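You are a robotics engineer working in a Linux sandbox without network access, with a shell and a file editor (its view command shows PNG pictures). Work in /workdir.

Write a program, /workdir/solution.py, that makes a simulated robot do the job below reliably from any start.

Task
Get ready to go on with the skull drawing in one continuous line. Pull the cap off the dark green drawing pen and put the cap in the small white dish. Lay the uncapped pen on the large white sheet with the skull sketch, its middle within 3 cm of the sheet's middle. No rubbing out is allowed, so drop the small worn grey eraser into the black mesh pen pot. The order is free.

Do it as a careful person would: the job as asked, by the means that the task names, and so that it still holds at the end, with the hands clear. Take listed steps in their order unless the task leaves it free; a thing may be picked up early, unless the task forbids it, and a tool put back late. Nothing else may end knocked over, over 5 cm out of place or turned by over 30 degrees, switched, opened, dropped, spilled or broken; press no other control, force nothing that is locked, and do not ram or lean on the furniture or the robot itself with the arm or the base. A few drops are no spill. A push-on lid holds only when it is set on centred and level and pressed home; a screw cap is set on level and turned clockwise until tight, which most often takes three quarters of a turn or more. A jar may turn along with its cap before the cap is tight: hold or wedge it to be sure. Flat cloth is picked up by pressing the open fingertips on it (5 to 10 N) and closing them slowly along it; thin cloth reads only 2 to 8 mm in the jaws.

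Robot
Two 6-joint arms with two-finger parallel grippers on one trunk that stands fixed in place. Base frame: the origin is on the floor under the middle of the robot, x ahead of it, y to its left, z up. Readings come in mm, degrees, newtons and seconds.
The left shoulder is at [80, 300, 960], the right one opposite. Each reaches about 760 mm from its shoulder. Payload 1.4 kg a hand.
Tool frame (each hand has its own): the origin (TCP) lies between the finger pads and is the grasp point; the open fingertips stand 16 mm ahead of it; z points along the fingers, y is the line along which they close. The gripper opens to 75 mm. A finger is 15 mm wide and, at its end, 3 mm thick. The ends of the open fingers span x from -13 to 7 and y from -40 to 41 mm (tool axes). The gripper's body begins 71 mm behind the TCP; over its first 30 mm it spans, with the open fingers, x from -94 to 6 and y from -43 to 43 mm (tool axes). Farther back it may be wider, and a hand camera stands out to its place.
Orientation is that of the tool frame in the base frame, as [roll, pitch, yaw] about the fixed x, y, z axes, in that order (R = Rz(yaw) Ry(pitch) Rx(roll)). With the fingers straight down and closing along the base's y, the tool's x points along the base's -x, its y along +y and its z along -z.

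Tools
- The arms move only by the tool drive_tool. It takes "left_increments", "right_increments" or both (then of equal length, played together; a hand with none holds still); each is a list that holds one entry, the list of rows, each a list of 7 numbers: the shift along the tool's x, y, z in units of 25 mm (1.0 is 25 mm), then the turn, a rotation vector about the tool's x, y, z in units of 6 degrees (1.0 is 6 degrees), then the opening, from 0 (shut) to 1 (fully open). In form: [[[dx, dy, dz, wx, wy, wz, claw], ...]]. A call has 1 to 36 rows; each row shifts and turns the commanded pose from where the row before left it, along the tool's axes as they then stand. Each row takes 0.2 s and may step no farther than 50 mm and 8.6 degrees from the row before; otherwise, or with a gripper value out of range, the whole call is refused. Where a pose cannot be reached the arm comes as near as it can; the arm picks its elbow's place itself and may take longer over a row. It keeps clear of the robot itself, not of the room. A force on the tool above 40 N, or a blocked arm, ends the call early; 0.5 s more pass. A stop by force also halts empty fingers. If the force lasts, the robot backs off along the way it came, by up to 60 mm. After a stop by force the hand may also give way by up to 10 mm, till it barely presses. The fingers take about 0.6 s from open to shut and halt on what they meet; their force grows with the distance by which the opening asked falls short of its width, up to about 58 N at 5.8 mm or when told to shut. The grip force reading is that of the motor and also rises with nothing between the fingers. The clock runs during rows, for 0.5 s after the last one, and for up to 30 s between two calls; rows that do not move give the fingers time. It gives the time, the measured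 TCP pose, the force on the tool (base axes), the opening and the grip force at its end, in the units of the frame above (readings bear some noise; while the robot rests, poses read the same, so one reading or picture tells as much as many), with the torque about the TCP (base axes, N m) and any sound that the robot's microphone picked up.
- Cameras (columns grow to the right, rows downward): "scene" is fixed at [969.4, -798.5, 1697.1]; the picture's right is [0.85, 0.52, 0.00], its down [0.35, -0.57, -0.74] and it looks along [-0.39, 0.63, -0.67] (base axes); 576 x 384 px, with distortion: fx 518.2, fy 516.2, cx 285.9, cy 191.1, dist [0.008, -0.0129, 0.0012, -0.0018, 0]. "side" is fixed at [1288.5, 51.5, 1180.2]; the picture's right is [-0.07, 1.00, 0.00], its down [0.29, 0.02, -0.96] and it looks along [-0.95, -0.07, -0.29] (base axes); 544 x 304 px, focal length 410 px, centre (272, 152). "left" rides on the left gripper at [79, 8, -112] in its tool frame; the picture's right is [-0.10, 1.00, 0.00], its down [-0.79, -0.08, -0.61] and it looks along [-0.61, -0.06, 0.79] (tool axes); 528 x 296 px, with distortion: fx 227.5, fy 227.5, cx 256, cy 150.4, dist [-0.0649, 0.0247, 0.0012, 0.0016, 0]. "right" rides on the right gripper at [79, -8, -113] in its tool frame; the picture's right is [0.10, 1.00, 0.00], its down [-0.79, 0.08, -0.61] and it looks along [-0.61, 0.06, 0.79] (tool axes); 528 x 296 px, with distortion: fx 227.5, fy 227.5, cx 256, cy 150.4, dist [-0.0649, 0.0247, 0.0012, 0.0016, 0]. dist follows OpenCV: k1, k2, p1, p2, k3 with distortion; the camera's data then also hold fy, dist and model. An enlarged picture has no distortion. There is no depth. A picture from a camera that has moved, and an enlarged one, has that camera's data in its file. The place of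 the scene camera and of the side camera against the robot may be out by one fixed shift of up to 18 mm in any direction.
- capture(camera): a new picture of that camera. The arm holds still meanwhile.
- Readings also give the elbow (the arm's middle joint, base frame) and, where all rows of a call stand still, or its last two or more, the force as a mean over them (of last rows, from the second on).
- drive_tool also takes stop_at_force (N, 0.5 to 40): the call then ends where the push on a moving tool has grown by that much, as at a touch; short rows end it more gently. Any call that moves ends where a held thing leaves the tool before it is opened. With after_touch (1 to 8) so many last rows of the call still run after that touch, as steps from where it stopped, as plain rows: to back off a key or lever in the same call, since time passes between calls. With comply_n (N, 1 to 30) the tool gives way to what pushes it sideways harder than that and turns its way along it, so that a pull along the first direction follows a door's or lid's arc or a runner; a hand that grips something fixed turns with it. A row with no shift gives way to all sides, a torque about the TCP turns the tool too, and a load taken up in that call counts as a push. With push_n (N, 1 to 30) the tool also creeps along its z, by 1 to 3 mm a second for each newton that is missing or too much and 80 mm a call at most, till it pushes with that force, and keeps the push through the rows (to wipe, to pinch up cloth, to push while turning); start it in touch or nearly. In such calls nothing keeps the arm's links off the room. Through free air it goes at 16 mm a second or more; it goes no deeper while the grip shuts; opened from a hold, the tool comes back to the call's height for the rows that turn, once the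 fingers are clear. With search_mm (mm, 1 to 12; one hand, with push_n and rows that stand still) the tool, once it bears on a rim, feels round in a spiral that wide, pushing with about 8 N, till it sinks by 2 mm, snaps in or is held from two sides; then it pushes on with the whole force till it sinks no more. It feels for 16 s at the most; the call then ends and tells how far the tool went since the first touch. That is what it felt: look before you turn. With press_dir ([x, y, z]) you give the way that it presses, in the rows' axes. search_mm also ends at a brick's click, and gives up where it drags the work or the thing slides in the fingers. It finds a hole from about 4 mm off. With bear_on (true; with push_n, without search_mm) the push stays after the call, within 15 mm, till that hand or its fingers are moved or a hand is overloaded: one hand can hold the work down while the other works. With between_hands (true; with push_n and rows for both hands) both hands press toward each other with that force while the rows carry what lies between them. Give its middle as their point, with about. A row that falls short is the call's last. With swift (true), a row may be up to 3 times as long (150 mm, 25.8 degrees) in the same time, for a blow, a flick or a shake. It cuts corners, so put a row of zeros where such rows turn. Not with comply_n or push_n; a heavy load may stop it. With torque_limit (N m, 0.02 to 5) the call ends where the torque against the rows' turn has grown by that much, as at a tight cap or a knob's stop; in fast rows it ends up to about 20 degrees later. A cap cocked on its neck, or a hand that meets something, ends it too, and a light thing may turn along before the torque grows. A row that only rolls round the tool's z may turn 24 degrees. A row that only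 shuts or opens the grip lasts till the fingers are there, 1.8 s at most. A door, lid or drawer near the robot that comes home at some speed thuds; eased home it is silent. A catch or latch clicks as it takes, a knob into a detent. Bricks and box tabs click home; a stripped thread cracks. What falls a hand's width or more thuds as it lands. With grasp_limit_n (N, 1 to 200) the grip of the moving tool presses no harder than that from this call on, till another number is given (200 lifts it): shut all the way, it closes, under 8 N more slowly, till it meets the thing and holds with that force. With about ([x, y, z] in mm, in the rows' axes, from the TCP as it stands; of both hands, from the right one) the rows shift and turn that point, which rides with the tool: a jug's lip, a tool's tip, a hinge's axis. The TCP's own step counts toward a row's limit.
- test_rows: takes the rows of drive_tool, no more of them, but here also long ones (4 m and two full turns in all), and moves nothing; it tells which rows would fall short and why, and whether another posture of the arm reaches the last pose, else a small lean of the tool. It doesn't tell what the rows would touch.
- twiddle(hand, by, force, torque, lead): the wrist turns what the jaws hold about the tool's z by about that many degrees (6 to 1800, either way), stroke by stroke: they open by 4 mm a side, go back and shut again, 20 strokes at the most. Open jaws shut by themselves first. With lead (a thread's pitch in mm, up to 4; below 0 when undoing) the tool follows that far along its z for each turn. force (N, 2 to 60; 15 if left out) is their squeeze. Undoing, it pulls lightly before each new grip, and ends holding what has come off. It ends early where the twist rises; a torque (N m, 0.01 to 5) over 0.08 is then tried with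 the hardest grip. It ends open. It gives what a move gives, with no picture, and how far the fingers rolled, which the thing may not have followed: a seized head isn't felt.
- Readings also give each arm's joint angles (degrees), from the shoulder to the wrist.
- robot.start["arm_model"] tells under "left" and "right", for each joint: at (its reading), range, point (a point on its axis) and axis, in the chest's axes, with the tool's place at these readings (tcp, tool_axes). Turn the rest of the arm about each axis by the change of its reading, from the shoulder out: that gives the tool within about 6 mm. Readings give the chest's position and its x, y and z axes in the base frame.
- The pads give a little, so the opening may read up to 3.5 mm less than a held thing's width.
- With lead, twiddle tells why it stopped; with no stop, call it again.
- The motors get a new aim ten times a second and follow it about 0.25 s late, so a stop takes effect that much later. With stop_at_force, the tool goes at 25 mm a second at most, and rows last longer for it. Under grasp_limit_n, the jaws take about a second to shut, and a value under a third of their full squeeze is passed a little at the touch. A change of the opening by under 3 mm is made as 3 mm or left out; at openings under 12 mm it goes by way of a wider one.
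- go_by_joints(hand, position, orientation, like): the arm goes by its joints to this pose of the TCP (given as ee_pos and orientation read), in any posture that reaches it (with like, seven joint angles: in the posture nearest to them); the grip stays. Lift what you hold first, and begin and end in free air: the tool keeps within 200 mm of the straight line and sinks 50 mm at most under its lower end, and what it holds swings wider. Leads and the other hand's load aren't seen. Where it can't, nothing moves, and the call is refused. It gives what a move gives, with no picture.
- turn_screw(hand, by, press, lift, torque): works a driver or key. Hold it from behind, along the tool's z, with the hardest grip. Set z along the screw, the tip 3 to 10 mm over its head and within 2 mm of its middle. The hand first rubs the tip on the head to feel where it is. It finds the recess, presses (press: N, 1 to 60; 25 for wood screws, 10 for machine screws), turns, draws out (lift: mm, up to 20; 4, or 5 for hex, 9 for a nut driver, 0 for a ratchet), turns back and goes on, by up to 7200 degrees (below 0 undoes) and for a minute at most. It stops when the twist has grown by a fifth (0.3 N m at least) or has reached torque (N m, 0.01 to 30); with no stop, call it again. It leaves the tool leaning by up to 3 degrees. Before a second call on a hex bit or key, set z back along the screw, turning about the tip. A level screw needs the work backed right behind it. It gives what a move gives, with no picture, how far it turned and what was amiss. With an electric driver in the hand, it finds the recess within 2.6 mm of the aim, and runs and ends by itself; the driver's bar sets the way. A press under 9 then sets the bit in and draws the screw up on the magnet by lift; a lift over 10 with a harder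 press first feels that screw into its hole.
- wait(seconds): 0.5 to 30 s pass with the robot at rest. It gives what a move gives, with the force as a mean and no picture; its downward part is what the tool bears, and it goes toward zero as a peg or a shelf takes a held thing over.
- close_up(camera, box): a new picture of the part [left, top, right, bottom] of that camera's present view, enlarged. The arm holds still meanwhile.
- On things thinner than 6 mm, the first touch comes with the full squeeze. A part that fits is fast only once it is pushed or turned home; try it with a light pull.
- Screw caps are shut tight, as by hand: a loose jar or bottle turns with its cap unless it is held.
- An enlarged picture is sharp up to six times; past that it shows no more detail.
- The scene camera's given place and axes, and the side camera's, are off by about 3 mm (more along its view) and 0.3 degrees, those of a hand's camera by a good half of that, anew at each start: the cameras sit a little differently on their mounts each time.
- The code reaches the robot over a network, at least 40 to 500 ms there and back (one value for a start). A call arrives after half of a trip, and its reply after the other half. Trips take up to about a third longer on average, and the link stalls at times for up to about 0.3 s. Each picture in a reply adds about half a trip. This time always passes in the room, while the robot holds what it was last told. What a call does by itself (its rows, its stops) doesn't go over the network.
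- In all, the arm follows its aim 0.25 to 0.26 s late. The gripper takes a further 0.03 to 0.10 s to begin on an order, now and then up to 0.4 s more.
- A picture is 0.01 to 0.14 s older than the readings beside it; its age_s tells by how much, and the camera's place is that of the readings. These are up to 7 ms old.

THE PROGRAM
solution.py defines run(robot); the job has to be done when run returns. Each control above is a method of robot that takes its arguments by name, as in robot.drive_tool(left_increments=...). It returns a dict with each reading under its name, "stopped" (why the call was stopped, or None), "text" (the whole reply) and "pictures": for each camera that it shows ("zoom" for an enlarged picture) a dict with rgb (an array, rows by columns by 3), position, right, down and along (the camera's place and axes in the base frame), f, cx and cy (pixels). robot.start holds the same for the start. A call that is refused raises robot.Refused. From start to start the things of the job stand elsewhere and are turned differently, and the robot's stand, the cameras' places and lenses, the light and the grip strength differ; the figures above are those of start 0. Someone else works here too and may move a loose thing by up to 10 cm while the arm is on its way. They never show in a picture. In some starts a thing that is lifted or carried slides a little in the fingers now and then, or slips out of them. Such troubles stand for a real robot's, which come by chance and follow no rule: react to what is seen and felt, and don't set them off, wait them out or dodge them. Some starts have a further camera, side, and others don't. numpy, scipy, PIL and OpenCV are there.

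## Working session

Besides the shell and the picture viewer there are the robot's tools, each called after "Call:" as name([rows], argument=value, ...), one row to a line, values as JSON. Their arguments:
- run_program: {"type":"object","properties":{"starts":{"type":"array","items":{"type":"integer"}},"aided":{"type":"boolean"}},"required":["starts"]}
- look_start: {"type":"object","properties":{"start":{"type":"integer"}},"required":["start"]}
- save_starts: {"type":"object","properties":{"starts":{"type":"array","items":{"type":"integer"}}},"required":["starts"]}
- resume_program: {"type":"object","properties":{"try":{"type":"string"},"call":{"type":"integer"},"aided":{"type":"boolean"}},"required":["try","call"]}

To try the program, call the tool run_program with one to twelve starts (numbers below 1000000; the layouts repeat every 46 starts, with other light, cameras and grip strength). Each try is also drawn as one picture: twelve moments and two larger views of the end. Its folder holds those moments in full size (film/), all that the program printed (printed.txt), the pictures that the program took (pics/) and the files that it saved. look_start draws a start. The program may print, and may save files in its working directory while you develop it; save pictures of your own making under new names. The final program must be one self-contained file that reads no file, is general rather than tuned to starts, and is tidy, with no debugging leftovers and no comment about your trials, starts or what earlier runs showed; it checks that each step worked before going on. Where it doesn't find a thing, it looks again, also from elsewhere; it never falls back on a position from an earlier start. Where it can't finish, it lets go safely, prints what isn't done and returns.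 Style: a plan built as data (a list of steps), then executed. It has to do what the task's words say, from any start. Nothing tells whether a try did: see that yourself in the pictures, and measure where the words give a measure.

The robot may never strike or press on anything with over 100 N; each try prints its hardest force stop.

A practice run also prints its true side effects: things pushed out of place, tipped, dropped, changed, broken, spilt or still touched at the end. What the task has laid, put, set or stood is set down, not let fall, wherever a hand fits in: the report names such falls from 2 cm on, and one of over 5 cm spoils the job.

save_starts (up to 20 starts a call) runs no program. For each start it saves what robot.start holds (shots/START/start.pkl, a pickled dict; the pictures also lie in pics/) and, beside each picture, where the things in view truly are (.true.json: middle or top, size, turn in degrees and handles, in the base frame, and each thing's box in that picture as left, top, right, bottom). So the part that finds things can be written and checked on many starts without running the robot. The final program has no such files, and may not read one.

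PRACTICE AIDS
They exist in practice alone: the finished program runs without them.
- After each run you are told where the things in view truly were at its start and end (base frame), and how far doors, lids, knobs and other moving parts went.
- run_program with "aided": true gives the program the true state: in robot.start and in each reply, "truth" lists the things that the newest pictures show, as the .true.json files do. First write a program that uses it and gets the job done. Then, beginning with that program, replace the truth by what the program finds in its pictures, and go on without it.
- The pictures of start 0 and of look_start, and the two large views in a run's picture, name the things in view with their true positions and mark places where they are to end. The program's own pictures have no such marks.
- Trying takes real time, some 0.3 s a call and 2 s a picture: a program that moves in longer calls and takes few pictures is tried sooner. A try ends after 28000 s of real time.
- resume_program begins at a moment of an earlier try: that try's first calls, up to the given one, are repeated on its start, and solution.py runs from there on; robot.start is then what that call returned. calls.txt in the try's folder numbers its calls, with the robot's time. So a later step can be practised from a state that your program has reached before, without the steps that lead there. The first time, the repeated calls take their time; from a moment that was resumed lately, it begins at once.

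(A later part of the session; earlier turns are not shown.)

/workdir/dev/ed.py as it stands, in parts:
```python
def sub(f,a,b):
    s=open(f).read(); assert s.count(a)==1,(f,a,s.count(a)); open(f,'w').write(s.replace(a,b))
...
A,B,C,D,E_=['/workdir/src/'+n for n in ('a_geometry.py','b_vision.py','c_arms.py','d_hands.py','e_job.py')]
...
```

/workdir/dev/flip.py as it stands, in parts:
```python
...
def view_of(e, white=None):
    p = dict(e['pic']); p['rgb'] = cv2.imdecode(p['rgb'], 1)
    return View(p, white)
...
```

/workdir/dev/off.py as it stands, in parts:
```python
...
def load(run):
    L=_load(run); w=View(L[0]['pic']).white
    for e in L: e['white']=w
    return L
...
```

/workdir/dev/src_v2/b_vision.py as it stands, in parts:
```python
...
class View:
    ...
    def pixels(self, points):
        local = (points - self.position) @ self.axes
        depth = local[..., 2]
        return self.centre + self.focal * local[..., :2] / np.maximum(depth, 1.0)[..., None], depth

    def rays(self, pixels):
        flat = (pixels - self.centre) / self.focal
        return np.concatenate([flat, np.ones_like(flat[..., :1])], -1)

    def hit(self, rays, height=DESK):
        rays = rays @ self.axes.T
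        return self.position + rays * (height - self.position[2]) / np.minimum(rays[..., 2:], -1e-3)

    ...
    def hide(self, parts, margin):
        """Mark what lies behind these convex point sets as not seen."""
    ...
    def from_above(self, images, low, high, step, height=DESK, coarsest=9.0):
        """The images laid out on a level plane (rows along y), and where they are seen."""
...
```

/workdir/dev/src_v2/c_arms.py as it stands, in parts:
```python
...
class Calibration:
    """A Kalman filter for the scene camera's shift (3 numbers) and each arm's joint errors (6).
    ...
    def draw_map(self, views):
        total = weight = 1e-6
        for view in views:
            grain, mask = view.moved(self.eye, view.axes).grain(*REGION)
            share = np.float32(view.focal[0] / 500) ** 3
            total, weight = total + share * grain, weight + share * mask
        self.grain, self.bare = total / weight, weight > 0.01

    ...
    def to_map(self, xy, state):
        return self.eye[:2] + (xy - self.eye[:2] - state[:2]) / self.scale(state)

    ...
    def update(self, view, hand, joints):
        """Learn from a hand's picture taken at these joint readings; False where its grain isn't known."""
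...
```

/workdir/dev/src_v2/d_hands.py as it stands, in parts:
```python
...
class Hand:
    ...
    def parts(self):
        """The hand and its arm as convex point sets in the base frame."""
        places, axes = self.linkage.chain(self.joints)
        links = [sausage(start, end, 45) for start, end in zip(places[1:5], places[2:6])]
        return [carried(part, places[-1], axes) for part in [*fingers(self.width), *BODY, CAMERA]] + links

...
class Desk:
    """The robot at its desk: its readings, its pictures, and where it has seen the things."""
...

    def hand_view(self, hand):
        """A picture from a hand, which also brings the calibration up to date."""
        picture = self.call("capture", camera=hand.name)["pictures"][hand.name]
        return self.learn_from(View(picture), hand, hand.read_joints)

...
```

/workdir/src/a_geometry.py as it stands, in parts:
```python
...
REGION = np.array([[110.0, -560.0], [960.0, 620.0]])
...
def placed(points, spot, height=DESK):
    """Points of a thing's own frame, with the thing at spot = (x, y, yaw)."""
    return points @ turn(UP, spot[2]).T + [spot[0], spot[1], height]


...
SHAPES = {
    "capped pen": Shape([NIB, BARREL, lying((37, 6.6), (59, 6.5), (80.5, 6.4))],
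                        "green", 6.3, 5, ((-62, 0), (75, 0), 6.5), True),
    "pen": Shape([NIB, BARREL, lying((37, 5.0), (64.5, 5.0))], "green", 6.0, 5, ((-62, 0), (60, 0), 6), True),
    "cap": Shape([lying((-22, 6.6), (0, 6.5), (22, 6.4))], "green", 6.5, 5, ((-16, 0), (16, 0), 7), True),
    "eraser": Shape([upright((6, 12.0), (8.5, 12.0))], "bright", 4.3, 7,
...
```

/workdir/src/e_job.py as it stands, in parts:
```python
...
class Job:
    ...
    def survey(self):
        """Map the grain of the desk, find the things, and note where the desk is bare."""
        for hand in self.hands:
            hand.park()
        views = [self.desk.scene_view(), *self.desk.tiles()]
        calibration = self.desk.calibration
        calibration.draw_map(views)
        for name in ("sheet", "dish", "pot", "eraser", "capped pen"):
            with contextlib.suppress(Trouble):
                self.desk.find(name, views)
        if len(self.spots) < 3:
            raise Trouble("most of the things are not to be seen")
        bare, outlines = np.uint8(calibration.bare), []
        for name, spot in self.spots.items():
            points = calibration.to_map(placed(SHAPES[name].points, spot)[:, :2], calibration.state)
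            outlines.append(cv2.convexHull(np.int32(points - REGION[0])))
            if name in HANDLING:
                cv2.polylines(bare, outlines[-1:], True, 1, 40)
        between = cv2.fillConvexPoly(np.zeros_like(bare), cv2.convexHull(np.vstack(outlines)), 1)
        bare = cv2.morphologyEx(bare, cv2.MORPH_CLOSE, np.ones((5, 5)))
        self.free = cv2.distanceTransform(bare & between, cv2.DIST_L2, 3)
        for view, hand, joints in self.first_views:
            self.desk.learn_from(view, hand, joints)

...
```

```bash
cd /workdir && cat src/b_vision.py
```

```text
# ---------------------------------------------------------------------------- pictures

def colour_maps(warmth, redness, green):
    """How well each pixel suits each kind of thing, from 0 to 1.

    Warmth (red over blue) and redness (red over green) are logarithms, and 0 for white. They are set
    against the wood nearby, since a sheen can take half of its colour away.
    """
    wood = np.float32((warmth > 0.3) & (redness > 0.16) & (green > 3.3))

    def widely(image):
        small = cv2.resize(image, None, fx=1 / 8, fy=1 / 8, interpolation=cv2.INTER_AREA)
        return cv2.resize(cv2.GaussianBlur(small, (0, 0), 3), image.shape[::-1])

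    def on_wood(channel, usual):
        usual = np.median(channel[wood > 0]) if wood.mean() > 0.02 else usual
        return (widely(channel * wood) + 0.05 * usual) / (widely(wood) + 0.05)

    plain = 1 - warmth / on_wood(warmth, 0.7)
    grey = ramp(1 - redness / on_wood(redness, 0.31), 0.33, 0.6)
    light = green - on_wood(green, np.median(green) - 0.9)
    greenness = 0.43 * warmth - redness
    inky = np.maximum(ramp(light, 0.45, 0.05), ramp(greenness, 0.06, 0.12))
    maps = {
        "wood": (plain < 0.38) & (plain > -0.7) & (light > -1.1),
        "pale": grey * ramp(light, -1.0, -0.5),
        "bright": grey * ramp(light, -0.05, 0.3),
        "dark": ramp(plain, 0.25, 0.6) * ramp(light, 0.6, 0.25),
        "green": np.maximum(ramp(plain, 0.3, 0.65) * inky, ramp(light, -0.95, -1.3)),
        "greenness": greenness * ramp(plain, 0.25, 0.55) * ramp(light, 0.7, 0.4),
    }
    return {name: np.float32(value) for name, value in maps.items()}


class View:
    """One picture, freed of distortion, with its camera. An enlarged one needs to be told the camera's white."""

    def __init__(self, picture, white=None):
        self.position = np.array(picture["position"], float)
        axes = np.array([picture["right"], picture["down"], picture["along"]], float).T
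        self.axes = Rotation.from_matrix(axes).as_matrix()
        self.focal = np.array([picture["f"], picture.get("fy") or picture["f"]])
        self.centre = np.array([picture["cx"], picture["cy"]]) - 0.5
        rgb = np.asarray(picture["rgb"], np.float32)
        self.size = rgb.shape[1::-1]
        self.clear = np.ones(rgb.shape[:2], np.float32)
        if picture.get("dist") is not None:
            lens = np.diag([*self.focal, 1.0])
            lens[:2, 2] = self.centre
            maps = cv2.initUndistortRectifyMap(lens, np.array(picture["dist"], float), None, lens,
                                               self.size, cv2.CV_32FC1)
            rgb = np.clip(cv2.remap(rgb, *maps, cv2.INTER_CUBIC, borderMode=cv2.BORDER_REPLICATE), 0, 255)
            self.clear = cv2.remap(self.clear, *maps, cv2.INTER_NEAREST)
        self.tone = np.log(rgb @ np.float32([0.5, 1, 1]) + 10)
        red, green, blue = np.moveaxis(np.log(cv2.GaussianBlur(rgb, (0, 0), 0.7) + 4), -1, 0)
        hues = np.dstack([red - blue, red - green])
        self.white = np.percentile(hues[green > np.percentile(green, 15)], 8, axis=0) if white is None else white
        self.maps = colour_maps(*np.moveaxis(np.float32(hues - self.white), -1, 0), green)

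    def moved(self, position, axes):
        view = copy.copy(self)
        view.position, view.axes = position, axes
        return view

    def pixels(self, points):
        local = (points - self.position) @ self.axes
        depth = local[..., 2]
        return self.centre + self.focal * local[..., :2] / np.maximum(depth, 1.0)[..., None], depth

    def rays(self, pixels):
        flat = (pixels - self.centre) / self.focal
        return np.concatenate([flat, np.ones_like(flat[..., :1])], -1)

    def hit(self, rays, height=DESK):
        rays = rays @ self.axes.T
        return self.position + rays * (height - self.position[2]) / np.minimum(rays[..., 2:], -1e-3)

    def footprint(self, points):
        """How many mm of the desk one pixel covers at these points, the long way."""
        away = points - self.position
        return (away @ self.axes[:, 2]) / self.focal[0] * length(away) / np.maximum(-away[..., 2], 1.0)

    def hide(self, parts, margin):
        """Mark what lies behind these convex point sets as not seen."""
        for part in parts:
            pixels, depth = self.pixels(part)
            if np.sum(depth > 20) > 2:
                hull = cv2.convexHull(np.int32(np.clip(pixels[depth > 20], -5000, 5000)))
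                width = 2 * margin * self.focal[0] / np.median(depth[depth > 20])
                cv2.fillConvexPoly(self.clear, hull, 0)
                cv2.polylines(self.clear, [hull], True, 0, max(1, round(width)))

    def without(self, parts, margin):
        view = copy.copy(self)
        view.clear = self.clear.copy()
        view.hide(parts, margin)
        return view

    def sample(self, image, points):
        return cv2.remap(image, np.float32(self.pixels(points)[0]), None, cv2.INTER_LINEAR)

    def mean(self, colour, points):
        """Mean of a colour map at those of the points that are in sight."""
        values, clear = (self.sample(image, points[None]) for image in (self.maps[colour], self.clear))
        return np.sum(values * clear) / max(clear.sum(), 1)

    def from_above(self, images, low, high, step, height=DESK, coarsest=9.0):
        """The images laid out on a level plane (rows along y), and where they are seen."""
        x, y = np.meshgrid(np.arange(low[0], high[0], step), np.arange(low[1], high[1], step))
        points = np.dstack([x, y, np.full_like(x, height)])
        pixels, depth = self.pixels(points)
        pixels = np.float32(pixels)
        seen = cv2.remap(self.clear, pixels, None, cv2.INTER_NEAREST)
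        seen *= (depth > 20) & (self.footprint(points) < coarsest)
        return [cv2.remap(image, pixels, None, cv2.INTER_LINEAR) for image in images], seen

    def grain(self, low, high):
        """The wood's grain seen from above at 1 mm a pixel, and where there is any."""
        bare = cv2.erode(self.maps["wood"], np.ones((5, 5)))
        (tone, bare), seen = self.from_above([self.tone, bare], low, high, 1.0, coarsest=5.0)
        mask = np.float32(bare > 0.9) * seen

        def smooth(image, sigma):
            return cv2.GaussianBlur(image * mask, (0, 0), sigma) / (cv2.GaussianBlur(mask, (0, 0), sigma) + 1e-3)

        tone = tone - smooth(tone, 5.0)
        detail = smooth(tone, 1.2)
        return np.clip(detail / np.sqrt(smooth(detail * detail, 10.0) + 2e-5), -2, 2) * mask, mask


# ---------------------------------------------------------------------------- finding things

NUDGE = 140.0             # how far from its last spot a thing is still taken for the same


@dataclass
class Sighting:
    spot: np.ndarray      # x, y, yaw
    match: float          # colour inside the outline less colour round it; 1 at best
    seen: float           # share of the outline that is in sight
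    view: View


def fit_outline(view, name, spot):
    """Move the thing's outline from spot to where it suits the picture best."""
    shape = SHAPES[name]
    points, splits = shape.points, np.cumsum([len(part) for part in shape.parts])[:-1]
    pixels, depth = view.pixels(placed(points, spot))
    low, high = pixels.min(0), pixels.max(0)
    if depth.min() < 25 or np.any(high < 0) or np.any(low > view.size):
        return Sighting(spot, 0.0, 0.0, view)
    per_mm = view.focal[0] / depth.mean()
    border = (2 * shape.margin + 12) * per_mm
    zoom = min(230 / (np.max(high - low) + 2 * border), 1.6 / per_mm)
    low = low - border
    size = np.int32((high + border - low) * zoom) + 1
    crop = np.c_[zoom * np.eye(2), -zoom * low]
    clear = cv2.warpAffine(view.clear, crop, size).ravel() > 0.5
    colour = cv2.warpAffine(view.maps[shape.colour], crop, size).ravel()
    band = max(2, round(2 * shape.margin * per_mm * zoom))

    def rate(at):
        corners = np.int32((view.pixels(placed(points, at))[0] - low) * zoom * 16)
        hulls = [cv2.convexHull(part) for part in np.split(corners, splits)]
        label = np.zeros(size[::-1], np.uint8)
        cv2.polylines(label, hulls, True, 1, band, cv2.LINE_8, 4)
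        for hull in hulls:
            cv2.fillConvexPoly(label, hull, 2, cv2.LINE_8, 4)
        around, inside = label.ravel() == 1, label.ravel() == 2
        seen = [np.sum(zone & clear) / max(zone.sum(), 1) for zone in (inside, around)]
        if min(seen) < 0.2:
            return Sighting(at, 0.0, 0.0, view)
        return Sighting(at, colour[inside & clear].mean() - colour[around & clear].mean(), np.mean(seen), view)

    best = rate(np.array(spot, float))
    if not best.seen:
        return best
    radius = length(points[:, :2]).max()
    for step in shape.margin * np.array([1.2, 0.6, 0.3, 0.15, 0.07]):
        ahead = direction(best.spot[2])
        moves = [ahead, np.cross(UP, ahead)]
        if shape.lying or name == "sheet":
            moves.append(np.degrees(UP / radius))
        for _ in range(5):
            before = best
            for move, sign in itertools.product(moves, (1, -1)):
                best = max(best, rate(best.spot + sign * step * move), key=lambda s: s.match)
            if best is before:
                break
    return best


def round_seeds(view, colour, radius, height, count=3):
    """Places where a disc of this colour stands out from what is round it."""
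    step = min(4.0, radius / 6)
    (image,), seen = view.from_above([view.maps[colour]], *REGION, step, DESK + height)
    ticks = np.arange(-1.7 * radius // step, 1.7 * radius // step + 2) * step
    apart = np.hypot(*np.meshgrid(ticks, ticks)) / radius
    core, band = apart < 0.9, (apart > 1.2) & (apart < 1.7)
    score = cv2.filter2D((image - 0.5) * seen, -1, np.float32(core / core.sum() - band / band.sum()))
    seeds = []
    for _ in range(count):
        _, value, _, at = cv2.minMaxLoc(score)
        if value > 0.25:
            seeds.append(np.r_[REGION[0] + step * np.array(at), 0.0])
        cv2.circle(score, at, round(1.5 * radius / step), 0, -1)
    return seeds


def rod_seeds(view, name):
    """Ways to lay the pen or its cap over each green streak."""
    sigma = np.clip(view.focal[0] / (view.position[2] - DESK), 0.6, 2.0)
    greenness = cv2.GaussianBlur(view.maps["greenness"] * view.clear, (0, 0), sigma)
    (image,), seen = view.from_above([greenness], *REGION, 1.5, DESK + 6)
    mask = cv2.morphologyEx(np.uint8(image * seen > 0.055), cv2.MORPH_CLOSE, np.ones((5, 5)))
    count, labels, stats, _ = cv2.connectedComponentsWithStats(mask)
    ends = SHAPES[name].points[:, 0].min(), SHAPES[name].points[:, 0].max()
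    seeds = []
    for label in sorted(range(1, count), key=lambda k: -stats[k, cv2.CC_STAT_AREA])[:5]:
        points = REGION[0] + 1.5 * np.argwhere(labels == label)[:, ::-1]
        if len(points) < 50:
            continue
        middle = points.mean(0)
        axes = np.linalg.svd(points - middle, full_matrices=False)[2]
        along, across = axes @ (points - middle).T
        if across.std() > 8 or not 0.3 < np.ptp(along) / (ends[1] - ends[0]) < 2.2:
            continue
        for sign in (1,) if name == "cap" else (1, -1):
            yaw = np.degrees(np.arctan2(*(sign * axes[0])[::-1]))
            shifts = [(sign * along).min() - ends[0], (sign * along).max() - ends[1]]
            for shift in shifts if np.ptp(shifts) > 25 else [np.mean(shifts)]:
                seeds.append(np.r_[middle + shift * sign * axes[0], yaw])
    return seeds


def sheet_seeds(view):
    """Ways to lay the sheet into the corners of the largest white patch."""
    (image,), seen = view.from_above([view.maps["bright"]], *REGION, 4.0)
    mask = cv2.morphologyEx(np.uint8(image * seen > 0.5), cv2.MORPH_OPEN, np.ones((7, 7)))
    outlines = cv2.findContours(mask, cv2.RETR_EXTERNAL, cv2.CHAIN_APPROX_SIMPLE)[0]
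    if not outlines:
        return []
    outline = cv2.approxPolyDP(max(outlines, key=cv2.contourArea), 3, True)
    corners = np.c_[REGION[0] + 4.0 * outline[:, 0], np.zeros(len(outline))]
    seeds = []
    for start, end in zip(corners, np.roll(corners, -1, 0)):
        if length(end - start) < 150:
            continue
        along = (end - start) / length(end - start)
        inward = np.cross(UP, along) * np.sign(np.cross(along, corners.mean(0) - start)[2])
        yaw = np.degrees(np.arctan2(along[1], along[0]))
        for (side, depth), extra in ((SHEET_SIZE, 0), (SHEET_SIZE[::-1], 90)):
            for middle in (start + along * side / 2, end - along * side / 2):
                seed = middle + inward * depth / 2 + (yaw + extra) * UP
                if all(length(seed[:2] - other[:2]) > 25 for other in seeds):
                    seeds.append(seed)
    return seeds


def seeds_for(view, name):
    if SHAPES[name].lying:
        return rod_seeds(view, name)
    if name == "sheet":
        return sheet_seeds(view)
    return round_seeds(view, *{"eraser": ("bright", 12, 7), "dish": ("bright", 43, 24), "pot": ("dark", 39, 4)}[name])


def convincing(name, sighting, expected):
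    """Whether a sighting is the thing; less will do at the very spot where it is expected."""
    view, spot, shape = sighting.view, sighting.spot, SHAPES[name]
    if sighting.seen < 0.4 or sighting.match < shape.match[0 if expected else 1]:
        return False
    if name == "cap" and rod_length(sighting) > 85:
        return False
    if shape.lying:
        (first, _), (last, _), _ = shape.wall
        back = combinations(np.linspace(max(first, -30), last, 12), (-2, 0, 2), [shape.middle + 3]).T
        return view.mean("greenness", placed(back, spot)) > 0.045
    if name == "eraser":
        return (view.mean("bright", placed(ring(5) + 8 * UP, spot)) > 0.6
                and (expected or view.mean("wood", placed(ring(30), spot)) > 0.45))
    return True


def eraser_yaw(sighting, yaws):
    """Which of the yaws suits the edge of the eraser's top face best."""
    view, middle = sighting.view, sighting.spot[:2]
    (tone, bright), _ = view.from_above([view.tone, view.maps["bright"]], middle - 24, middle + 24, 0.5, DESK + 8.5)
    face = np.float32(bright * ramp(np.abs(tone - np.median(tone[40:56, 40:56])), 0.2, 0.04))

    def rate(yaw):
        corners = np.int32(np.round(2 * ERASER_FACE @ turn(UP, yaw)[:2, :2].T)) + 36
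        pattern = cv2.fillConvexPoly(np.zeros((73, 73), np.float32), corners, 1)
        return cv2.matchTemplate(face, pattern, cv2.TM_CCOEFF_NORMED).max()

    return max(yaws, key=rate)


def find_in(view, name, last=None, within=None):
    """The best sighting of a thing in one picture, or None; with within, only one so close to its last spot."""
    def near(spot, reach=within or NUDGE):
        return (last is not None and length(spot[:2] - last[:2]) < reach
                and not (within and name.endswith("pen") and abs(wrap(spot[2] - last[2])) > 90))

    def good(sighting):
        return (convincing(name, sighting, near(sighting.spot, 15))
                and (near(sighting.spot) or not within and sighting.seen > SHAPES[name].seen))

    sightings = [] if last is None else [fit_outline(view, name, last)]
    either_way = name == "capped pen" and not within
    if either_way or not (sightings and sightings[0].match > 0.75 and good(sightings[0])):
        sightings += [fit_outline(view, name, seed) for seed in seeds_for(view, name) if near(seed) or not within]
    best = max(filter(good, sightings), key=lambda s: s.match + 0.3 * s.seen, default=None)
    if best and name == "eraser":
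        best.spot[2] = eraser_yaw(best, last[2] + np.arange(-24, 25, 3) if within else np.arange(0, 360, 4))
    return best


def shows_place(view, name, spot):
    """Whether the view would show the thing well if it were at spot."""
    away = view.position - [*spot[:2], DESK]
    return away[2] > 0.4 * length(away) and fit_outline(view, name, spot).seen > 0.7


def shows_gone(view, name, spot):
    """Whether the view shows the place well, and nothing there that is like the thing."""
    nearest, trace = fit_outline(view, name, spot), 0.15 if SHAPES[name].lying else 0.3
    return shows_place(view, name, spot) and (nearest.match < trace or length(nearest.spot[:2] - spot[:2]) > 25)


def rod_length(sighting):
    """How many mm the dark green runs on, unbroken, along a pen's axis."""
    view, reach = sighting.view, 130
    strip = combinations(range(-reach, reach + 1), (-2, -1, 0, 1, 2), [6.3]).T
    green = view.sample(view.maps["green"], placed(strip, sighting.spot).reshape(-1, 5, 3)).max(1) > 0.5
    gaps = np.flatnonzero(np.convolve(green, np.ones(5), "same") == 0)
    return gaps[gaps >= reach].min(initial=2 * reach) - gaps[gaps <= reach].max(initial=0) - 5


def shows_eraser(pot):
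    """Whether a patch of the pot's floor is much lighter than the rest of it."""
    view, patches = pot.view, placed(disc(28)[:, None] + disc(6) + 8 * UP, pot.spot)
    light, clear = (view.sample(image, patches).mean(1) for image in (np.exp(view.tone), view.clear))
    light = light[clear > 0.9]
    return light.size > 0 and light.max() > 1.6 * np.median(light)


def shows_cap(dish):
    """Whether something dark green shows through the dish's rim."""
    opening = placed(disc(38) + 28 * UP, dish.spot)
    return dish.view.mean("green", opening) > 0.07 and dish.view.mean("greenness", opening) > 0.005
```

View /workdir/start0/pics/000_scene.png

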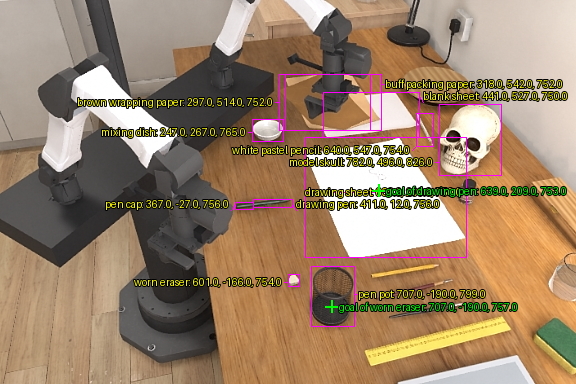

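```bash
cd /workdir && cat dev/dry.py; cat src/c_arms.py
```

```text
"""planning only: perfect motion and perception on random layouts"""
import sys, time, traceback, io; sys.path.insert(0,'/workdir/dev')
from flip import *
STARTS = [f'/workdir/shots/{i}/start.pkl' for i in range(20)]
W = {}; NOTES = []; ROOM = [99, '']; NAME = [None]; VERB = False
def put(desk, h, j):
    p, a = h.linkage.pose(j)
    desk.reading[h.name+'_ee_pos'] = p; desk.reading[h.name+'_orientation'] = Rotation.from_matrix(a).as_euler('xyz', degrees=True); h.aim = h.read_joints
def drive(self, paths, keep_lag):
    for h, path in paths.items():
        put(self, h, path[-1])
Desk.drive = drive
def set_jaws(self, opening, rows=1, **o):
    self.opening = min(opening, 75)
    self.desk.reading[self.name+'_gripper_width'] = self.opening or {'eraser': 20, 'capped pen': 11.6, 'pen': 10.3, 'cap': 11.6, None: 3}[NAME[0]]
Hand.set_jaws = set_jaws
Hand.sink = lambda self, p, a, touch=True: self.move(p, a)
_rel = Hand.release
def release(self, wider=RELEASE):
    if self.load:
        p, a = self.pose; f, lean, along = self.load.grip
        yaw = np.degrees(np.arctan2(-a[0,1], a[1,1])) - f
        W[self.load.name] = np.r_[(p + a @ NIP - along * direction(yaw))[:2], yaw]
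    _rel(self, wider)
Hand.release = release
_take = Job.take
def take(self, hand, name, *a, **k):
    NAME[0] = name; _take(self, hand, name, *a, **k); NAME[0] = None; NOTES.append('take %s %s %s' % (hand.name[0], name, hand.load.grip))
Job.take = take
_shift = Job.shift
def shift(self, name, goal):
    NOTES.append('SHIFT ' + name); W[name] = goal; _shift(self, name, goal)
Job.shift = shift
def pull(self, c, p, ahead):
    for h, d in ((c, 20), (p, -70)):
        at, ax = h.pose; h.move(at + d * ahead + (HOVER + 3) * UP, ax)
    W.pop('capped pen')
Job.pull_apart = pull
def find(self, name, views=()):
    self.spots[name] = W[name].copy(); return Sighting(self.spots[name], 1, 1, None)
Desk.find = find
Desk.watch = lambda *a, **k: None
Desk.hand_view = lambda *a: None
def survey(self):
    for h in self.hands: h.park()
    bare = np.ones(np.int32(REGION[1]-REGION[0])[::-1], np.uint8); outl = []
    for n in ('sheet','dish','pot','eraser','capped pen'):
        self.desk.find(n); P = placed(SHAPES[n].points, W[n]); outl.append(cv2.convexHull(np.int32(P[:, :2] - REGION[0])))
        if n not in HANDLING:
            cam = self.desk.camera; Q = cam.hit(cam.rays(cam.pixels(P)[0]))[:, :2]
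            hull = cv2.convexHull(np.int32(Q - REGION[0])); cv2.fillConvexPoly(bare, hull, 0); cv2.polylines(bare, [hull], True, 0, 8)
    between = cv2.fillConvexPoly(np.zeros_like(bare), cv2.convexHull(np.vstack(outl)), 1)
    self.free = cv2.distanceTransform(bare & between, cv2.DIST_L2, 3)
near = lambda job, n, t, r: n in W and not job.holder(n) and length(W[n][:2] - W[t][:2]) < r
PLAN[0].do = survey
PLAN[1].check = lambda j: near(j, 'eraser', 'pot', 15); PLAN[3].check = lambda j: near(j, 'pen', 'sheet', 15); PLAN[4].check = lambda j: near(j, 'cap', 'dish', 15)
PLAN[2].check = lambda j: 'capped pen' not in W
_lg = Job.let_go
def let_go(self, names):
    e = sys.exc_info()[1]
    if e: NOTES.append('!! %s @%s' % (e, '>'.join(f.name for f in traceback.extract_tb(e.__traceback__)[1:5])))
    _lg(self, names)
Job.let_go = let_go
TRIES = 3
def fits(L):
    for a, b in itertools.permutations(L, 2):
        if b != 'sheet' and a != 'sheet':
            P = placed(SHAPES[a].points, L[a])
            if SHAPES[b].gap(P, L[b]).min() < 4 or b in ('pot','dish') and length(P[:, :2] - L[b][:2]).min() < 44: return False
    for a in L:
        if a != 'sheet':
            P = (placed(SHAPES[a].points, L[a]) - np.r_[L['sheet'][:2], 0]) @ turn(UP, L['sheet'][2])
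            if (np.abs(P[:, :2]) < SHEET_SIZE / 2).all(1).any() or (L[a][:2] - L['sheet'][:2]).sum() < -545: return False
    return True
def layout(seed):
    rng = np.random.default_rng(seed)
    s = np.array([(639,209), (674,245), (603,245), (674,174), (639,280)][rng.integers(5)], float)
    while True:
        u = lambda a, b: np.r_[s + rng.uniform(a, b), rng.uniform(-180, 180)]
        L = {'sheet': np.r_[s, -45.], 'capped pen': np.r_[s + (-227.5, -197), -138.5], 'dish': u((-424,-200), (-240,58)), 'eraser': u((-258,-486), (-38,-230)), 'pot': u((-130,-447), (91,-200))}
        L['dish'][2] = L['pot'][2] = 0
        if seed % 2:
            n = ['capped pen', 'dish', 'eraser', 'pot'][seed // 2 % 4]
            L[n][:2] += rng.uniform(50, 100) * direction(rng.uniform(0, 360))[:2]
            if n == 'capped pen': L[n][2] += rng.uniform(-30, 30)
        if fits(L) and max(length(L[n][:2] - (80, -300)) for n in ('pot', 'eraser')) < 665: return L
def one(seed):
    L = layout(seed); W.clear(); W.update({k: v.copy() for k, v in L.items()}); NOTES.clear()
    class R: start = pickle.load(open(STARTS[seed % 20], 'rb'))
    out = io.StringIO()
    with contextlib.redirect_stdout(out): run(R)
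    return L, out.getvalue()
if __name__ == '__main__':
    for seed in (range(int(sys.argv[1]), int(sys.argv[2])) if len(sys.argv) == 3 else map(int, sys.argv[2:])):
        L, out = one(seed); ok = 'is done' in out
        odd = [n for n in NOTES if n[:2] in ('!!', 'SH')]
        print(seed, 'OK' if ok else 'FAIL', 'takes', sum(n.startswith('take') for n in NOTES), list(dict.fromkeys(odd)), '' if ok else {k: np.int32(v).tolist() for k, v in L.items()}, flush=True)


# ---------------------------------------------------------------------------- a model of the arms

FULL_OPENING = 75.0
NIP = np.array([0.0, 0.0, 11.0])
TIPS = np.array([[-6.5, 0.0, 16.0], [6.5, 0.0, 16.0]])
FINGER = {"depth": (-71, -55, -34, -16, 0, 16), "back": (-94, -94, -58, -40, -23, -6.5),
          "thickness": (29, 29, 19, 12, 7, 3)}
BODY = [block((-94, -43, -101), (6.5, 43, -71)), block((-94, -30, -200), (-15, 30, -101))]
CAMERA = block((69, -18, -123), (90, 18, -101))
CROSSBAR = np.array([[-150.0, -435.0, 795.0], [165.0, 435.0, 880.0]])


def fingers(opening):
    """Both fingers, cut into convex slices, in the tool's frame."""
    cuts = []
    for depth in np.linspace(-71, 16, 11):
        back, thickness = (np.interp(depth, FINGER["depth"], FINGER[key]) for key in ("back", "thickness"))
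        cuts.append(combinations(np.linspace(back, 6.5, 5), (opening / 2, opening / 2 + thickness), [depth]).T)
    return [np.vstack(pair) * [1, side, 1] for pair in zip(cuts, cuts[1:]) for side in (1, -1)]


def carried(points, position, axes):
    """Points of the tool's frame, with the tool at one or many poses."""
    return position[..., None, :] + points @ inverse(axes)


def holding_pose(way, floor):
    """The tool's pose at a thing, with the fingertips at the height floor.

    A way is the thing's spot (x, y, yaw) and a grip: the hand's heading against the thing's yaw,
    its lean, and the place along the thing where the jaws close. Many ways stand in columns.
    """
    x, y, yaw, facing, lean, along = way
    axes = tool_axes(yaw + facing, lean)
    position = np.stack([x, y, 0 * x], -1) + np.asarray(along)[..., None] * direction(yaw) - axes @ NIP
    position[..., 2] = floor - (axes[..., 2, :] @ TIPS.T).min(-1)
    return position, axes


class Linkage:
    """One arm's six joints: a swing, three parallel hinges, a tilt and a roll."""

    def __init__(self, model, chest):
        used = np.flatnonzero(length(np.array(model["axis"])) > 0.5)
        self.rest, self.limits, axes = (np.array(model[key], float)[used] for key in ("at", "range", "axis"))
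        self.axes = axes / length(axes)[:, None]
        self.points = np.array(model["point"])[used] + chest
        self.tcp = np.array(model["tcp"]) + chest
        self.tool = Rotation.from_matrix(np.array(model["tool_axes"]).T).as_matrix()
        self.wrist = self.points[4] + self.axes[4] * ((self.points[5] - self.points[4]) @ self.axes[4])
        self.upper, self.fore = np.diff(self.points[1:4], axis=0)
        self.bend = angle_about(self.axes[1], self.upper, self.fore)
        self.limits[2, 0] = self.rest[2] - self.bend + 18.0

    def chain(self, joints):
        """Where each joint and the tool are, and the tool's axes."""
        matrix, places = np.eye(3), [self.points[0]]
        links = np.diff([*self.points, self.tcp], axis=0)
        for axis, link, angle in zip(self.axes, links, np.moveaxis(joints - self.rest, -1, 0)):
            matrix = matrix @ turn(axis, angle)
            places.append(places[-1] + matrix @ link)
        return places, matrix @ self.tool

    def pose(self, joints):
        places, axes = self.chain(joints)
        return places[-1], axes

    def joints(self, position, axes):
        """The angles for one or many poses; the elbow comes out straight where the arm is too short."""
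        swing_axis, hinge, _, _, tilt_axis, roll_axis = self.axes
        base, shoulder, _, knuckle = self.points[:4]
        whole = axes @ self.tool.T
        wrist = position + whole @ (self.wrist - self.tcp)
        swing = angle_about(swing_axis, self.wrist - base, wrist - base)
        back = turn(swing_axis, -swing)
        whole, wrist = back @ whole, turned(back, wrist - base) + base
        pointing = whole @ roll_axis
        tilt = np.degrees(np.arcsin(np.clip(pointing @ hinge, -1, 1)) - np.arcsin(roll_axis @ hinge))
        tilt = tilt * np.sign(np.cross(tilt_axis, roll_axis) @ hinge)
        pitch = angle_about(hinge, turn(tilt_axis, tilt) @ roll_axis, pointing)
        left_over = inverse(turn(hinge, pitch) @ turn(tilt_axis, tilt)) @ whole
        roll = angle_about(roll_axis, tilt_axis, left_over @ tilt_axis)
        reach = wrist + turn(hinge, pitch) @ (knuckle - self.wrist) - shoulder
        upper, fore = length(self.upper), length(self.fore)
        cosine = np.clip((length(reach) ** 2 - upper ** 2 - fore ** 2) / (2 * upper * fore), -1, 1)
        bend = np.degrees(np.arccos(cosine)) - self.bend
        lift = angle_about(hinge, self.upper + turn(hinge, bend) @ self.fore, reach)
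        return self.rest + np.stack([swing, lift, bend, pitch - lift - bend, tilt, roll], -1)

    def within_limits(self, position, axes):
        return np.clip(self.joints(position, axes), self.limits[:, 0] + 4, self.limits[:, 1] - 4)

    def strain(self, joints):
        """A cost that grows as joints near their ends, and is infinite at them."""
        room = np.minimum(joints - self.limits[:, 0], self.limits[:, 1] - joints)
        return np.where(room.min(-1) > 6, np.sum(ramp(room, 36, 6) ** 2, -1) * 4, np.inf)

    def between(self, start, end, stride):
        """Postures from start (left out) to end, one for each row of a call."""
        position, axes = self.pose(np.linspace(start, end, 21))
        pace = max(length(np.diff(position, axis=0)).max() / stride,
                   length(rotation_vector(inverse(axes[:-1]) @ axes[1:])).max() / 6.5)
        return np.linspace(start, end, int(20 * pace) + 2)[1:]


# ---------------------------------------------------------------------------- where the hands truly are

class Calibration:
    """A Kalman filter for the scene camera's shift (3 numbers) and each arm's joint errors (6).

    The map of the grain stays as the scene camera drew it; to_map and from_map allow for the shift.
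    """

    def __init__(self, eye):
        self.eye = np.array(eye, float)
        self.state = np.zeros(15)
        self.spread = np.diag([9.0] * 3 + [1.8] * 12) ** 2
        self.postures = {}
        self.grain = self.bare = None

    def draw_map(self, views):
        total = weight = 1e-6
        for view in views:
            grain, mask = view.moved(self.eye, view.axes).grain(*REGION)
            share = np.float32(view.focal[0] / 500) ** 3
            total, weight = total + share * grain, weight + share * mask
        self.grain, self.bare = total / weight, weight > 0.01

    def scale(self, state):
        return 1 + state[2] / (self.eye[2] - DESK)

    def from_map(self, xy, state):
        return self.eye[:2] + state[:2] + (xy - self.eye[:2]) * self.scale(state)

    def to_map(self, xy, state):
        return self.eye[:2] + (xy - self.eye[:2] - state[:2]) / self.scale(state)

    @staticmethod
    def corrected(view, hand, joints, state):
        """A hand's view, moved from where the joint readings put it to where the state puts it."""
        (read, read_axes), (true, true_axes) = map(hand.linkage.pose, (joints, joints + state[hand.slot]))
        change = true_axes @ read_axes.T
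        return view.moved(true + change @ (view.position - read), change @ view.axes)

    def matches(self, view, state, half, search):
        """Rays to patches of grain in a view, and where the map has the same patches."""
        view = view.moved(np.r_[self.to_map(view.position[:2], state),
                                DESK + (view.position[2] - DESK) / self.scale(state)], view.axes)
        ahead = view.position[:2] + 200 * view.axes[:2, 2]
        low, high = np.clip(np.round([ahead - 320, ahead + 320]), *REGION)
        grain, mask = view.grain(low, high)
        wide = half + search
        known = np.pad(self.grain, wide)
        points, found = [], []
        for y, x in itertools.product(*(range(half, size - half, half) for size in grain.shape)):
            patch = np.s_[y - half:y + half, x - half:x + half]
            left, top = np.int32(low - REGION[0]) + (x, y)
            if mask[patch].mean() < 0.8 or not self.bare[top, left]:
                continue
            score = cv2.matchTemplate(known[top:top + 2 * wide, left:left + 2 * wide], grain[patch], cv2.TM_CCORR)
            _, best, _, (i, j) = cv2.minMaxLoc(score)
            if 0 < i < 2 * search and 0 < j < 2 * search:
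                before, after = score[[j, j - 1], [i - 1, i]], score[[j, j + 1], [i + 1, i]]
                points.append(np.r_[low + (x, y), DESK])
                fraction = (after - before) / (4 * best - 2 * (before + after) + 1e-6)
                found.append(low + (x + i, y + j) - search + fraction)
        points = np.reshape(points, (-1, 3))
        return view.rays(view.pixels(points)[0]), np.reshape(found, (-1, 2)), np.maximum(view.footprint(points) / 2, 1)

    def update(self, view, hand, joints):
        """Learn from a hand's picture taken at these joint readings; False where its grain isn't known."""
        spread = self.spread.copy()
        travel = np.abs(joints - self.postures.get(hand.name, joints)).max()
        spread[hand.slot, hand.slot] += np.eye(6) * np.interp(travel, (0, 40), (0.1, 0.4)) ** 2
        prior, state = np.linalg.inv(spread), self.state
        chance = np.random.default_rng(0)
        for half, search, tolerance in ((20, 45, 4.0), (20, 15, 3.0), (14, 6, 2.0)):
            rays, found, blur = self.matches(self.corrected(view, hand, joints, state), state, half, search)
            if len(rays) < 8:
                return False

            def misses(at):
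                seen = self.corrected(view, hand, joints, at).hit(rays)[:, :2]
                return (seen - self.from_map(found, at)) / blur[:, None]

            def solve(chosen, noise):
                rows = slopes[chosen].reshape(-1, 15) / noise
                weight = prior + rows.T @ rows
                pull = prior @ (self.state - state) - rows.T @ miss[chosen].ravel() / noise
                return np.linalg.solve(weight, pull), weight

            def merit(step):
                change = state + step - self.state
                return np.sum(length(miss + slopes @ step) < tolerance) - 0.1 * change @ prior @ change

            miss = misses(state)
            slopes = np.stack([(misses(state + 0.01 * unit) - miss) / 0.01 for unit in np.eye(15)], -1)
            step = max((solve(chance.choice(len(rays), 3, replace=False), 1.0)[0] for _ in range(300)), key=merit)
            for _ in range(2):
                agree = length(miss + slopes @ step) < tolerance
                step, weight = solve(agree, max(1.0, 0.2 * np.sqrt(agree.sum())))
            state = state + step
        if agree.sum() < max(12, 0.4 * len(rays)):
            return False
        self.state, self.spread, self.postures[hand.name] = state, np.linalg.inv(weight), joints
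        return True
```

```bash
cd /workdir && cp -r src dev/src_v3 && cat dev/ed.py && cat dev/flip.py | head -20 && cat dev/t19.py
```

```text
def sub(f,a,b):
    s=open(f).read(); assert s.count(a)==1,(f,a,s.count(a)); open(f,'w').write(s.replace(a,b))
def between(f,a,b,new):
    s=open(f).read(); i=s.index(a); j=s.index(b,i) if b else len(s); open(f,'w').write(s[:i]+new+s[j:])
A,B,C,D,E_=['/workdir/src/'+n for n in ('a_geometry.py','b_vision.py','c_arms.py','d_hands.py','e_job.py')]
H='/workdir/dev/hooks.py'
import sys, glob, pickle, numpy as np, cv2
exec(''.join(open(f).read() for f in sorted(glob.glob('/workdir/src/*.py'))))
np.set_printoptions(suppress=True, precision=2, linewidth=200)
def view_of(e, white=None):
    p = dict(e['pic']); p['rgb'] = cv2.imdecode(p['rgb'], 1)
    return View(p, white)
def rev(s): return np.r_[s[:2] + 15.5 * direction(s[2])[:2], s[2] + 180]
if __name__ == '__main__':
  for d in sorted(glob.glob('/workdir/runs/02[4-7]*/log.pkl') + glob.glob('/workdir/runs/030*/log.pkl')):
    L = pickle.load(open(d, 'rb'))
    white = view_of(L[0]).white
    out = []
    for i, e in enumerate(L):
        if e['zoom'] and 'capped pen' in e['spots'] and 'eraser' not in e['spots'] and e['n'] < 75:
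            v = view_of(e, white); v.position += e['state'][:3]
            if 'pot' in e['spots']: v = v.without([placed(SHAPES['pot'].points, e['spots']['pot'])], 2)
            s = e['spots']['capped pen']
            if length(v.pixels(np.r_[s[:2], DESK])[0] - np.array(v.size) / 2) > 60: continue
            a, b = fit_outline(v, 'capped pen', s), fit_outline(v, 'capped pen', rev(s))
            out.append('%d: %.2f/%.2f vs %.2f/%.2f' % (i, a.match, a.seen, b.match, b.seen))
import sys; sys.path.insert(0,'/workdir/dev')
from t18 import *
job = setup(399)
_ch = cheapest
_rate = Hand.rate
def rate(self, ways, floor, opening, ignore, extra, load=None, sweep=LIFT_OFF):
    c = _rate(self, ways, floor, opening, ignore, extra, load, sweep)
    rough = self.strain(ways, floor) + extra
    print('rate', self.name, ways.shape[1], 'finite rough', np.isfinite(rough).sum(), 'finite', np.isfinite(c).sum(), 'min %.1f' % c.min(initial=np.inf), 'recoil' if sweep is RECOIL else '')
    return c
job.bring('eraser', 'pot')
Hand.rate = rate
try: job.uncap()
except Trouble as e: print(e)
```

```bash
cd /workdir && python3 - <<'EOF'
import sys; sys.path.insert(0,'dev')
from ed import *
between(E_, "        bare, outlines = np.uint8(calibration.bare), []\n", "        for view, hand, joints in self.first_views:", """        self.free = self.desk.free_room(views[0])
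""")
sub(E_, """        calibration = self.desk.calibration
        calibration.draw_map(views)
""", """        self.desk.calibration.draw_map(views)
""")
sub(D, """    def hand_view(self, hand):
""", '''    def free_room(self, view):
        """For each point of the map, how far the desk is clear round it of all but the loose things of the job."""
        calibration, outlines = self.calibration, {}
        for name, spot in self.spots.items():
            covered = view.hit(view.rays(view.pixels(placed(SHAPES[name].points, spot))[0]))[:, :2]
            outlines[name] = cv2.convexHull(np.int32(calibration.to_map(covered, calibration.state) - REGION[0]))
        bare = np.uint8(calibration.bare)
        between = cv2.fillConvexPoly(np.zeros_like(bare), cv2.convexHull(np.vstack([*outlines.values()])), 1)
        for name in sorted(outlines, key="sheet".__eq__):
            cv2.polylines(bare, [outlines[name]], True, int(name != "sheet"), 1 if name == "sheet" else 40)
            cv2.fillConvexPoly(bare, outlines[name], int(name != "sheet"))
        bare = cv2.morphologyEx(bare, cv2.MORPH_CLOSE, np.ones((5, 5)))
        return cv2.distanceTransform(bare & between, cv2.DIST_L2, 3)

    def hand_view(self, hand):
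''')
sub(D, """        for name in sorted(outlines, key="sheet".__eq__):
            cv2.polylines(bare, [outlines[name]], True, int(name != "sheet"), 1 if name == "sheet" else 40)
            cv2.fillConvexPoly(bare, outlines[name], int(name != "sheet"))
""", """        for name in outlines.keys() - {"sheet"}:
            cv2.polylines(bare, [outlines[name]], True, 1, 40)
            cv2.fillConvexPoly(bare, outlines[name], 1)
        if "sheet" in outlines:
            cv2.fillConvexPoly(bare, outlines["sheet"], 0)
""")
between('dev/dry.py', "    between = cv2.fillConvexPoly(np.zeros_like(bare)", "near = lambda", """    self.desk.calibration.bare = bare > 0
    self.free = self.desk.free_room(self.desk.camera)
""")
EOF
time python3 dev/dry2.py x 83 215 345; python3 dev/dry.py x 399 399
```

```text
83 OK takes 3 [] 
215 OK takes 3 [] 
345 OK takes 3 [] 
399 OK takes 3 [] 
399 OK takes 3 [] 
real	0m6.846s
user	0m6.732s
sys	0m0.235s
```

```bash
cd /workdir && (OMP_NUM_THREADS=1 OPENBLAS_NUM_THREADS=1 timeout 560 python3 dev/dry2.py 0 200 > dev/dry_a.txt 2>&1 & OMP_NUM_THREADS=1 OPENBLAS_NUM_THREADS=1 timeout 560 python3 dev/dry2.py 200 400 > dev/dry_b.txt 2>&1; wait); cat dev/dry_a.txt dev/dry_b.txt | awk '{print $2, $3, $4}' | sort | uniq -c; grep -h -E 'FAIL|!!' dev/dry_a.txt dev/dry_b.txt | cut -c1-260; cat dev/hooks.py | head -60; ls runs | tail -8
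```

```text
    389 OK takes 3
     11 OK takes 4


# ============ practice hooks (never in the final file)
import pickle, time, traceback
np.set_printoptions(suppress=True, linewidth=200, precision=1)
LOG = []; LINES = []; VERBOSE = globals().get('VERBOSE', 0)
TN = {'capped pen': 'drawing pen', 'pen': 'drawing pen', 'cap': 'pen cap', 'eraser': 'worn eraser', 'dish': 'mixing dish', 'pot': 'pen pot', 'sheet': 'drawing sheet'}
def say(*a, level=1):
    s = ' '.join(str(x) for x in a); LINES.append(s)
    if level <= VERBOSE: print(s)
_call = Desk.call; NCALL = [0]
def call(self, control, **kw):
    r = _call(self, control, **kw); NCALL[0] += 1
    if control == 'drive_tool':
        for k in r:
            if 'out of reach' in k: say('!! call', NCALL[0], 'short:', k[:5], r[k], level=0)
        for h in self.hands:
            k = h.name + '_increments'
            if k in kw:
                p, R = h.pose
                say(' ', NCALL[0], r['t'], h.name[0], 'n%d' % len(kw[k][0]), p, 'lean %.1f' % np.degrees(np.arccos(-R[2, 2])), 'roll %.1f' % np.degrees(np.arcsin(R[2, 1])), 'lag', h.linkage.pose(h.aim)[0] - h.linkage.pose(h.read_joints)[0], 'F', r[h.name + '_ft_force'], 'w', h.width, r[h.name + '_gripper_force'],
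                    {a: b for a, b in kw.items() if 'incr' not in a} or '', r['stopped'] or '', r['text'][r['text'].find('sound'):][:80] if 'sound' in r['text'] else '', level=2)
    else:
        pic = dict(list(r['pictures'].values())[0]); pic['rgb'] = cv2.imencode('.png', pic['rgb'])[1]
        LOG.append(dict(n=NCALL[0], cam=kw.get('camera'), zoom=control == 'close_up', pic=pic, truth=r.get('truth'), state=self.calibration.state.copy(), spots={k: v.copy() for k, v in self.spots.items()},
                        read={k: v for k, v in self.reading.items() if k not in ('pictures', 'truth', 'text')}))
        say(' ', NCALL[0], control, kw.get('camera'), 'pic', len(LOG) - 1, level=3)
    return r
Desk.call = call
_upd = Calibration.update
def upd(self, view, hand, joints):
    p0 = hand.linkage.pose(joints + self.state[hand.slot])[0]; ok = _upd(self, view, hand, joints)
    say('   cal', hand.name[0], ok, hand.linkage.pose(joints + self.state[hand.slot])[0] - p0, 's', self.state[:3], level=2)
    if LOG and LOG[-1]['cam'] == hand.name: LOG[-1]['state'] = self.state.copy()
    return ok
Calibration.update = upd
_fi = find_in
def find_in(view, name, last=None, *a, **k):
    s = _fi(view, name, last, *a, **k)
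    T = {t['name']: t for t in (LOG[-1]['truth'] or [])} if LOG else {}
    say('   see', name, 'pic', len(LOG) - 1, None if s is None else '%s %.2f/%.2f' % (s.spot, s.match, s.seen), ('true', T[TN[name]].get('centre')) if TN[name] in T else '', level=2)
    return s
def traced(cls, name):
    f = getattr(cls, name)
    def g(self, *a, **k):
        say(name, *[getattr(x, 'name', x) for x in a if isinstance(x, (str, Hand))], level=1)
        try: return f(self, *a, **k)
        except Exception as e:
            if not hasattr(e, 'told'): e.told = 1; say('!! call', NCALL[0], name, e if isinstance(e, Trouble) else traceback.format_exc()[-700:], level=0)
            raise
    setattr(cls, name, g)
for n in ('take', 'deliver', 'set_aside', 'fetch', 'shift', 'lift', 'pull_apart', 'let_go'): traced(Job, n)
traced(Desk, 'find'); traced(Hand, 'park')
def wrap_step(st):
    do, check = st.do, st.check
    def d(job):
        say('== STEP', st.task, level=1)
        try: return do(job)
        except Exception as e:
            if not hasattr(e, 'told'): e.told = 1; say('!! call', NCALL[0], st.task, e if isinstance(e, Trouble) else traceback.format_exc()[-700:], level=0)
044_start36
044_start82
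045_start1
045_start35
045_start40
046_start1
046_start40
046_start9
```

```bash
cd /workdir && cat > dev/t20.py <<'EOF'
import sys; sys.path.insert(0,'/workdir/dev')
from flip import *
tiles=[]
for d in ['044_start36','045_start35','046_start9','046_start1']:
    L = pickle.load(open(f'/workdir/runs/{d}/log.pkl','rb'))
    class R: start = pickle.load(open('/workdir/shots/0/start.pkl','rb'))
    desk = Desk(R)
    v0 = view_of(L[0]); desk.camera = v0; desk.calibration = Calibration(v0.position)
    views = [v0] + [view_of(e, v0.white) for e in L[1:5]]
    desk.reading.update(L[0]['read'])
    for v in views:
        for h in desk.hands: v.hide(h.parts(), 8)
    desk.calibration.draw_map(views)
    e = next(e for e in L if len(e['spots'])==5)
    desk.spots.update(e['spots'])
    free = desk.free_room(v0)
    rgb = cv2.imdecode(L[0]['pic']['rgb'],1)
    (img,), _ = v0.from_above([rgb], *REGION, 1.0)
    img = np.ascontiguousarray(img[...,::-1])
    for lev,c in ((4,(0,255,0)),(35,(255,0,0))):
        cv2.drawContours(img, cv2.findContours(np.uint8(free>lev), cv2.RETR_LIST, cv2.CHAIN_APPROX_SIMPLE)[0], -1, c, 2)
    tiles.append(cv2.resize(img[150:1000, 50:750], None, fx=.5, fy=.5, interpolation=cv2.INTER_AREA))
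cv2.imwrite('/workdir/dev/free.png', np.hstack(tiles))
EOF
python3 dev/t20.py
```

```text
(no output)
```

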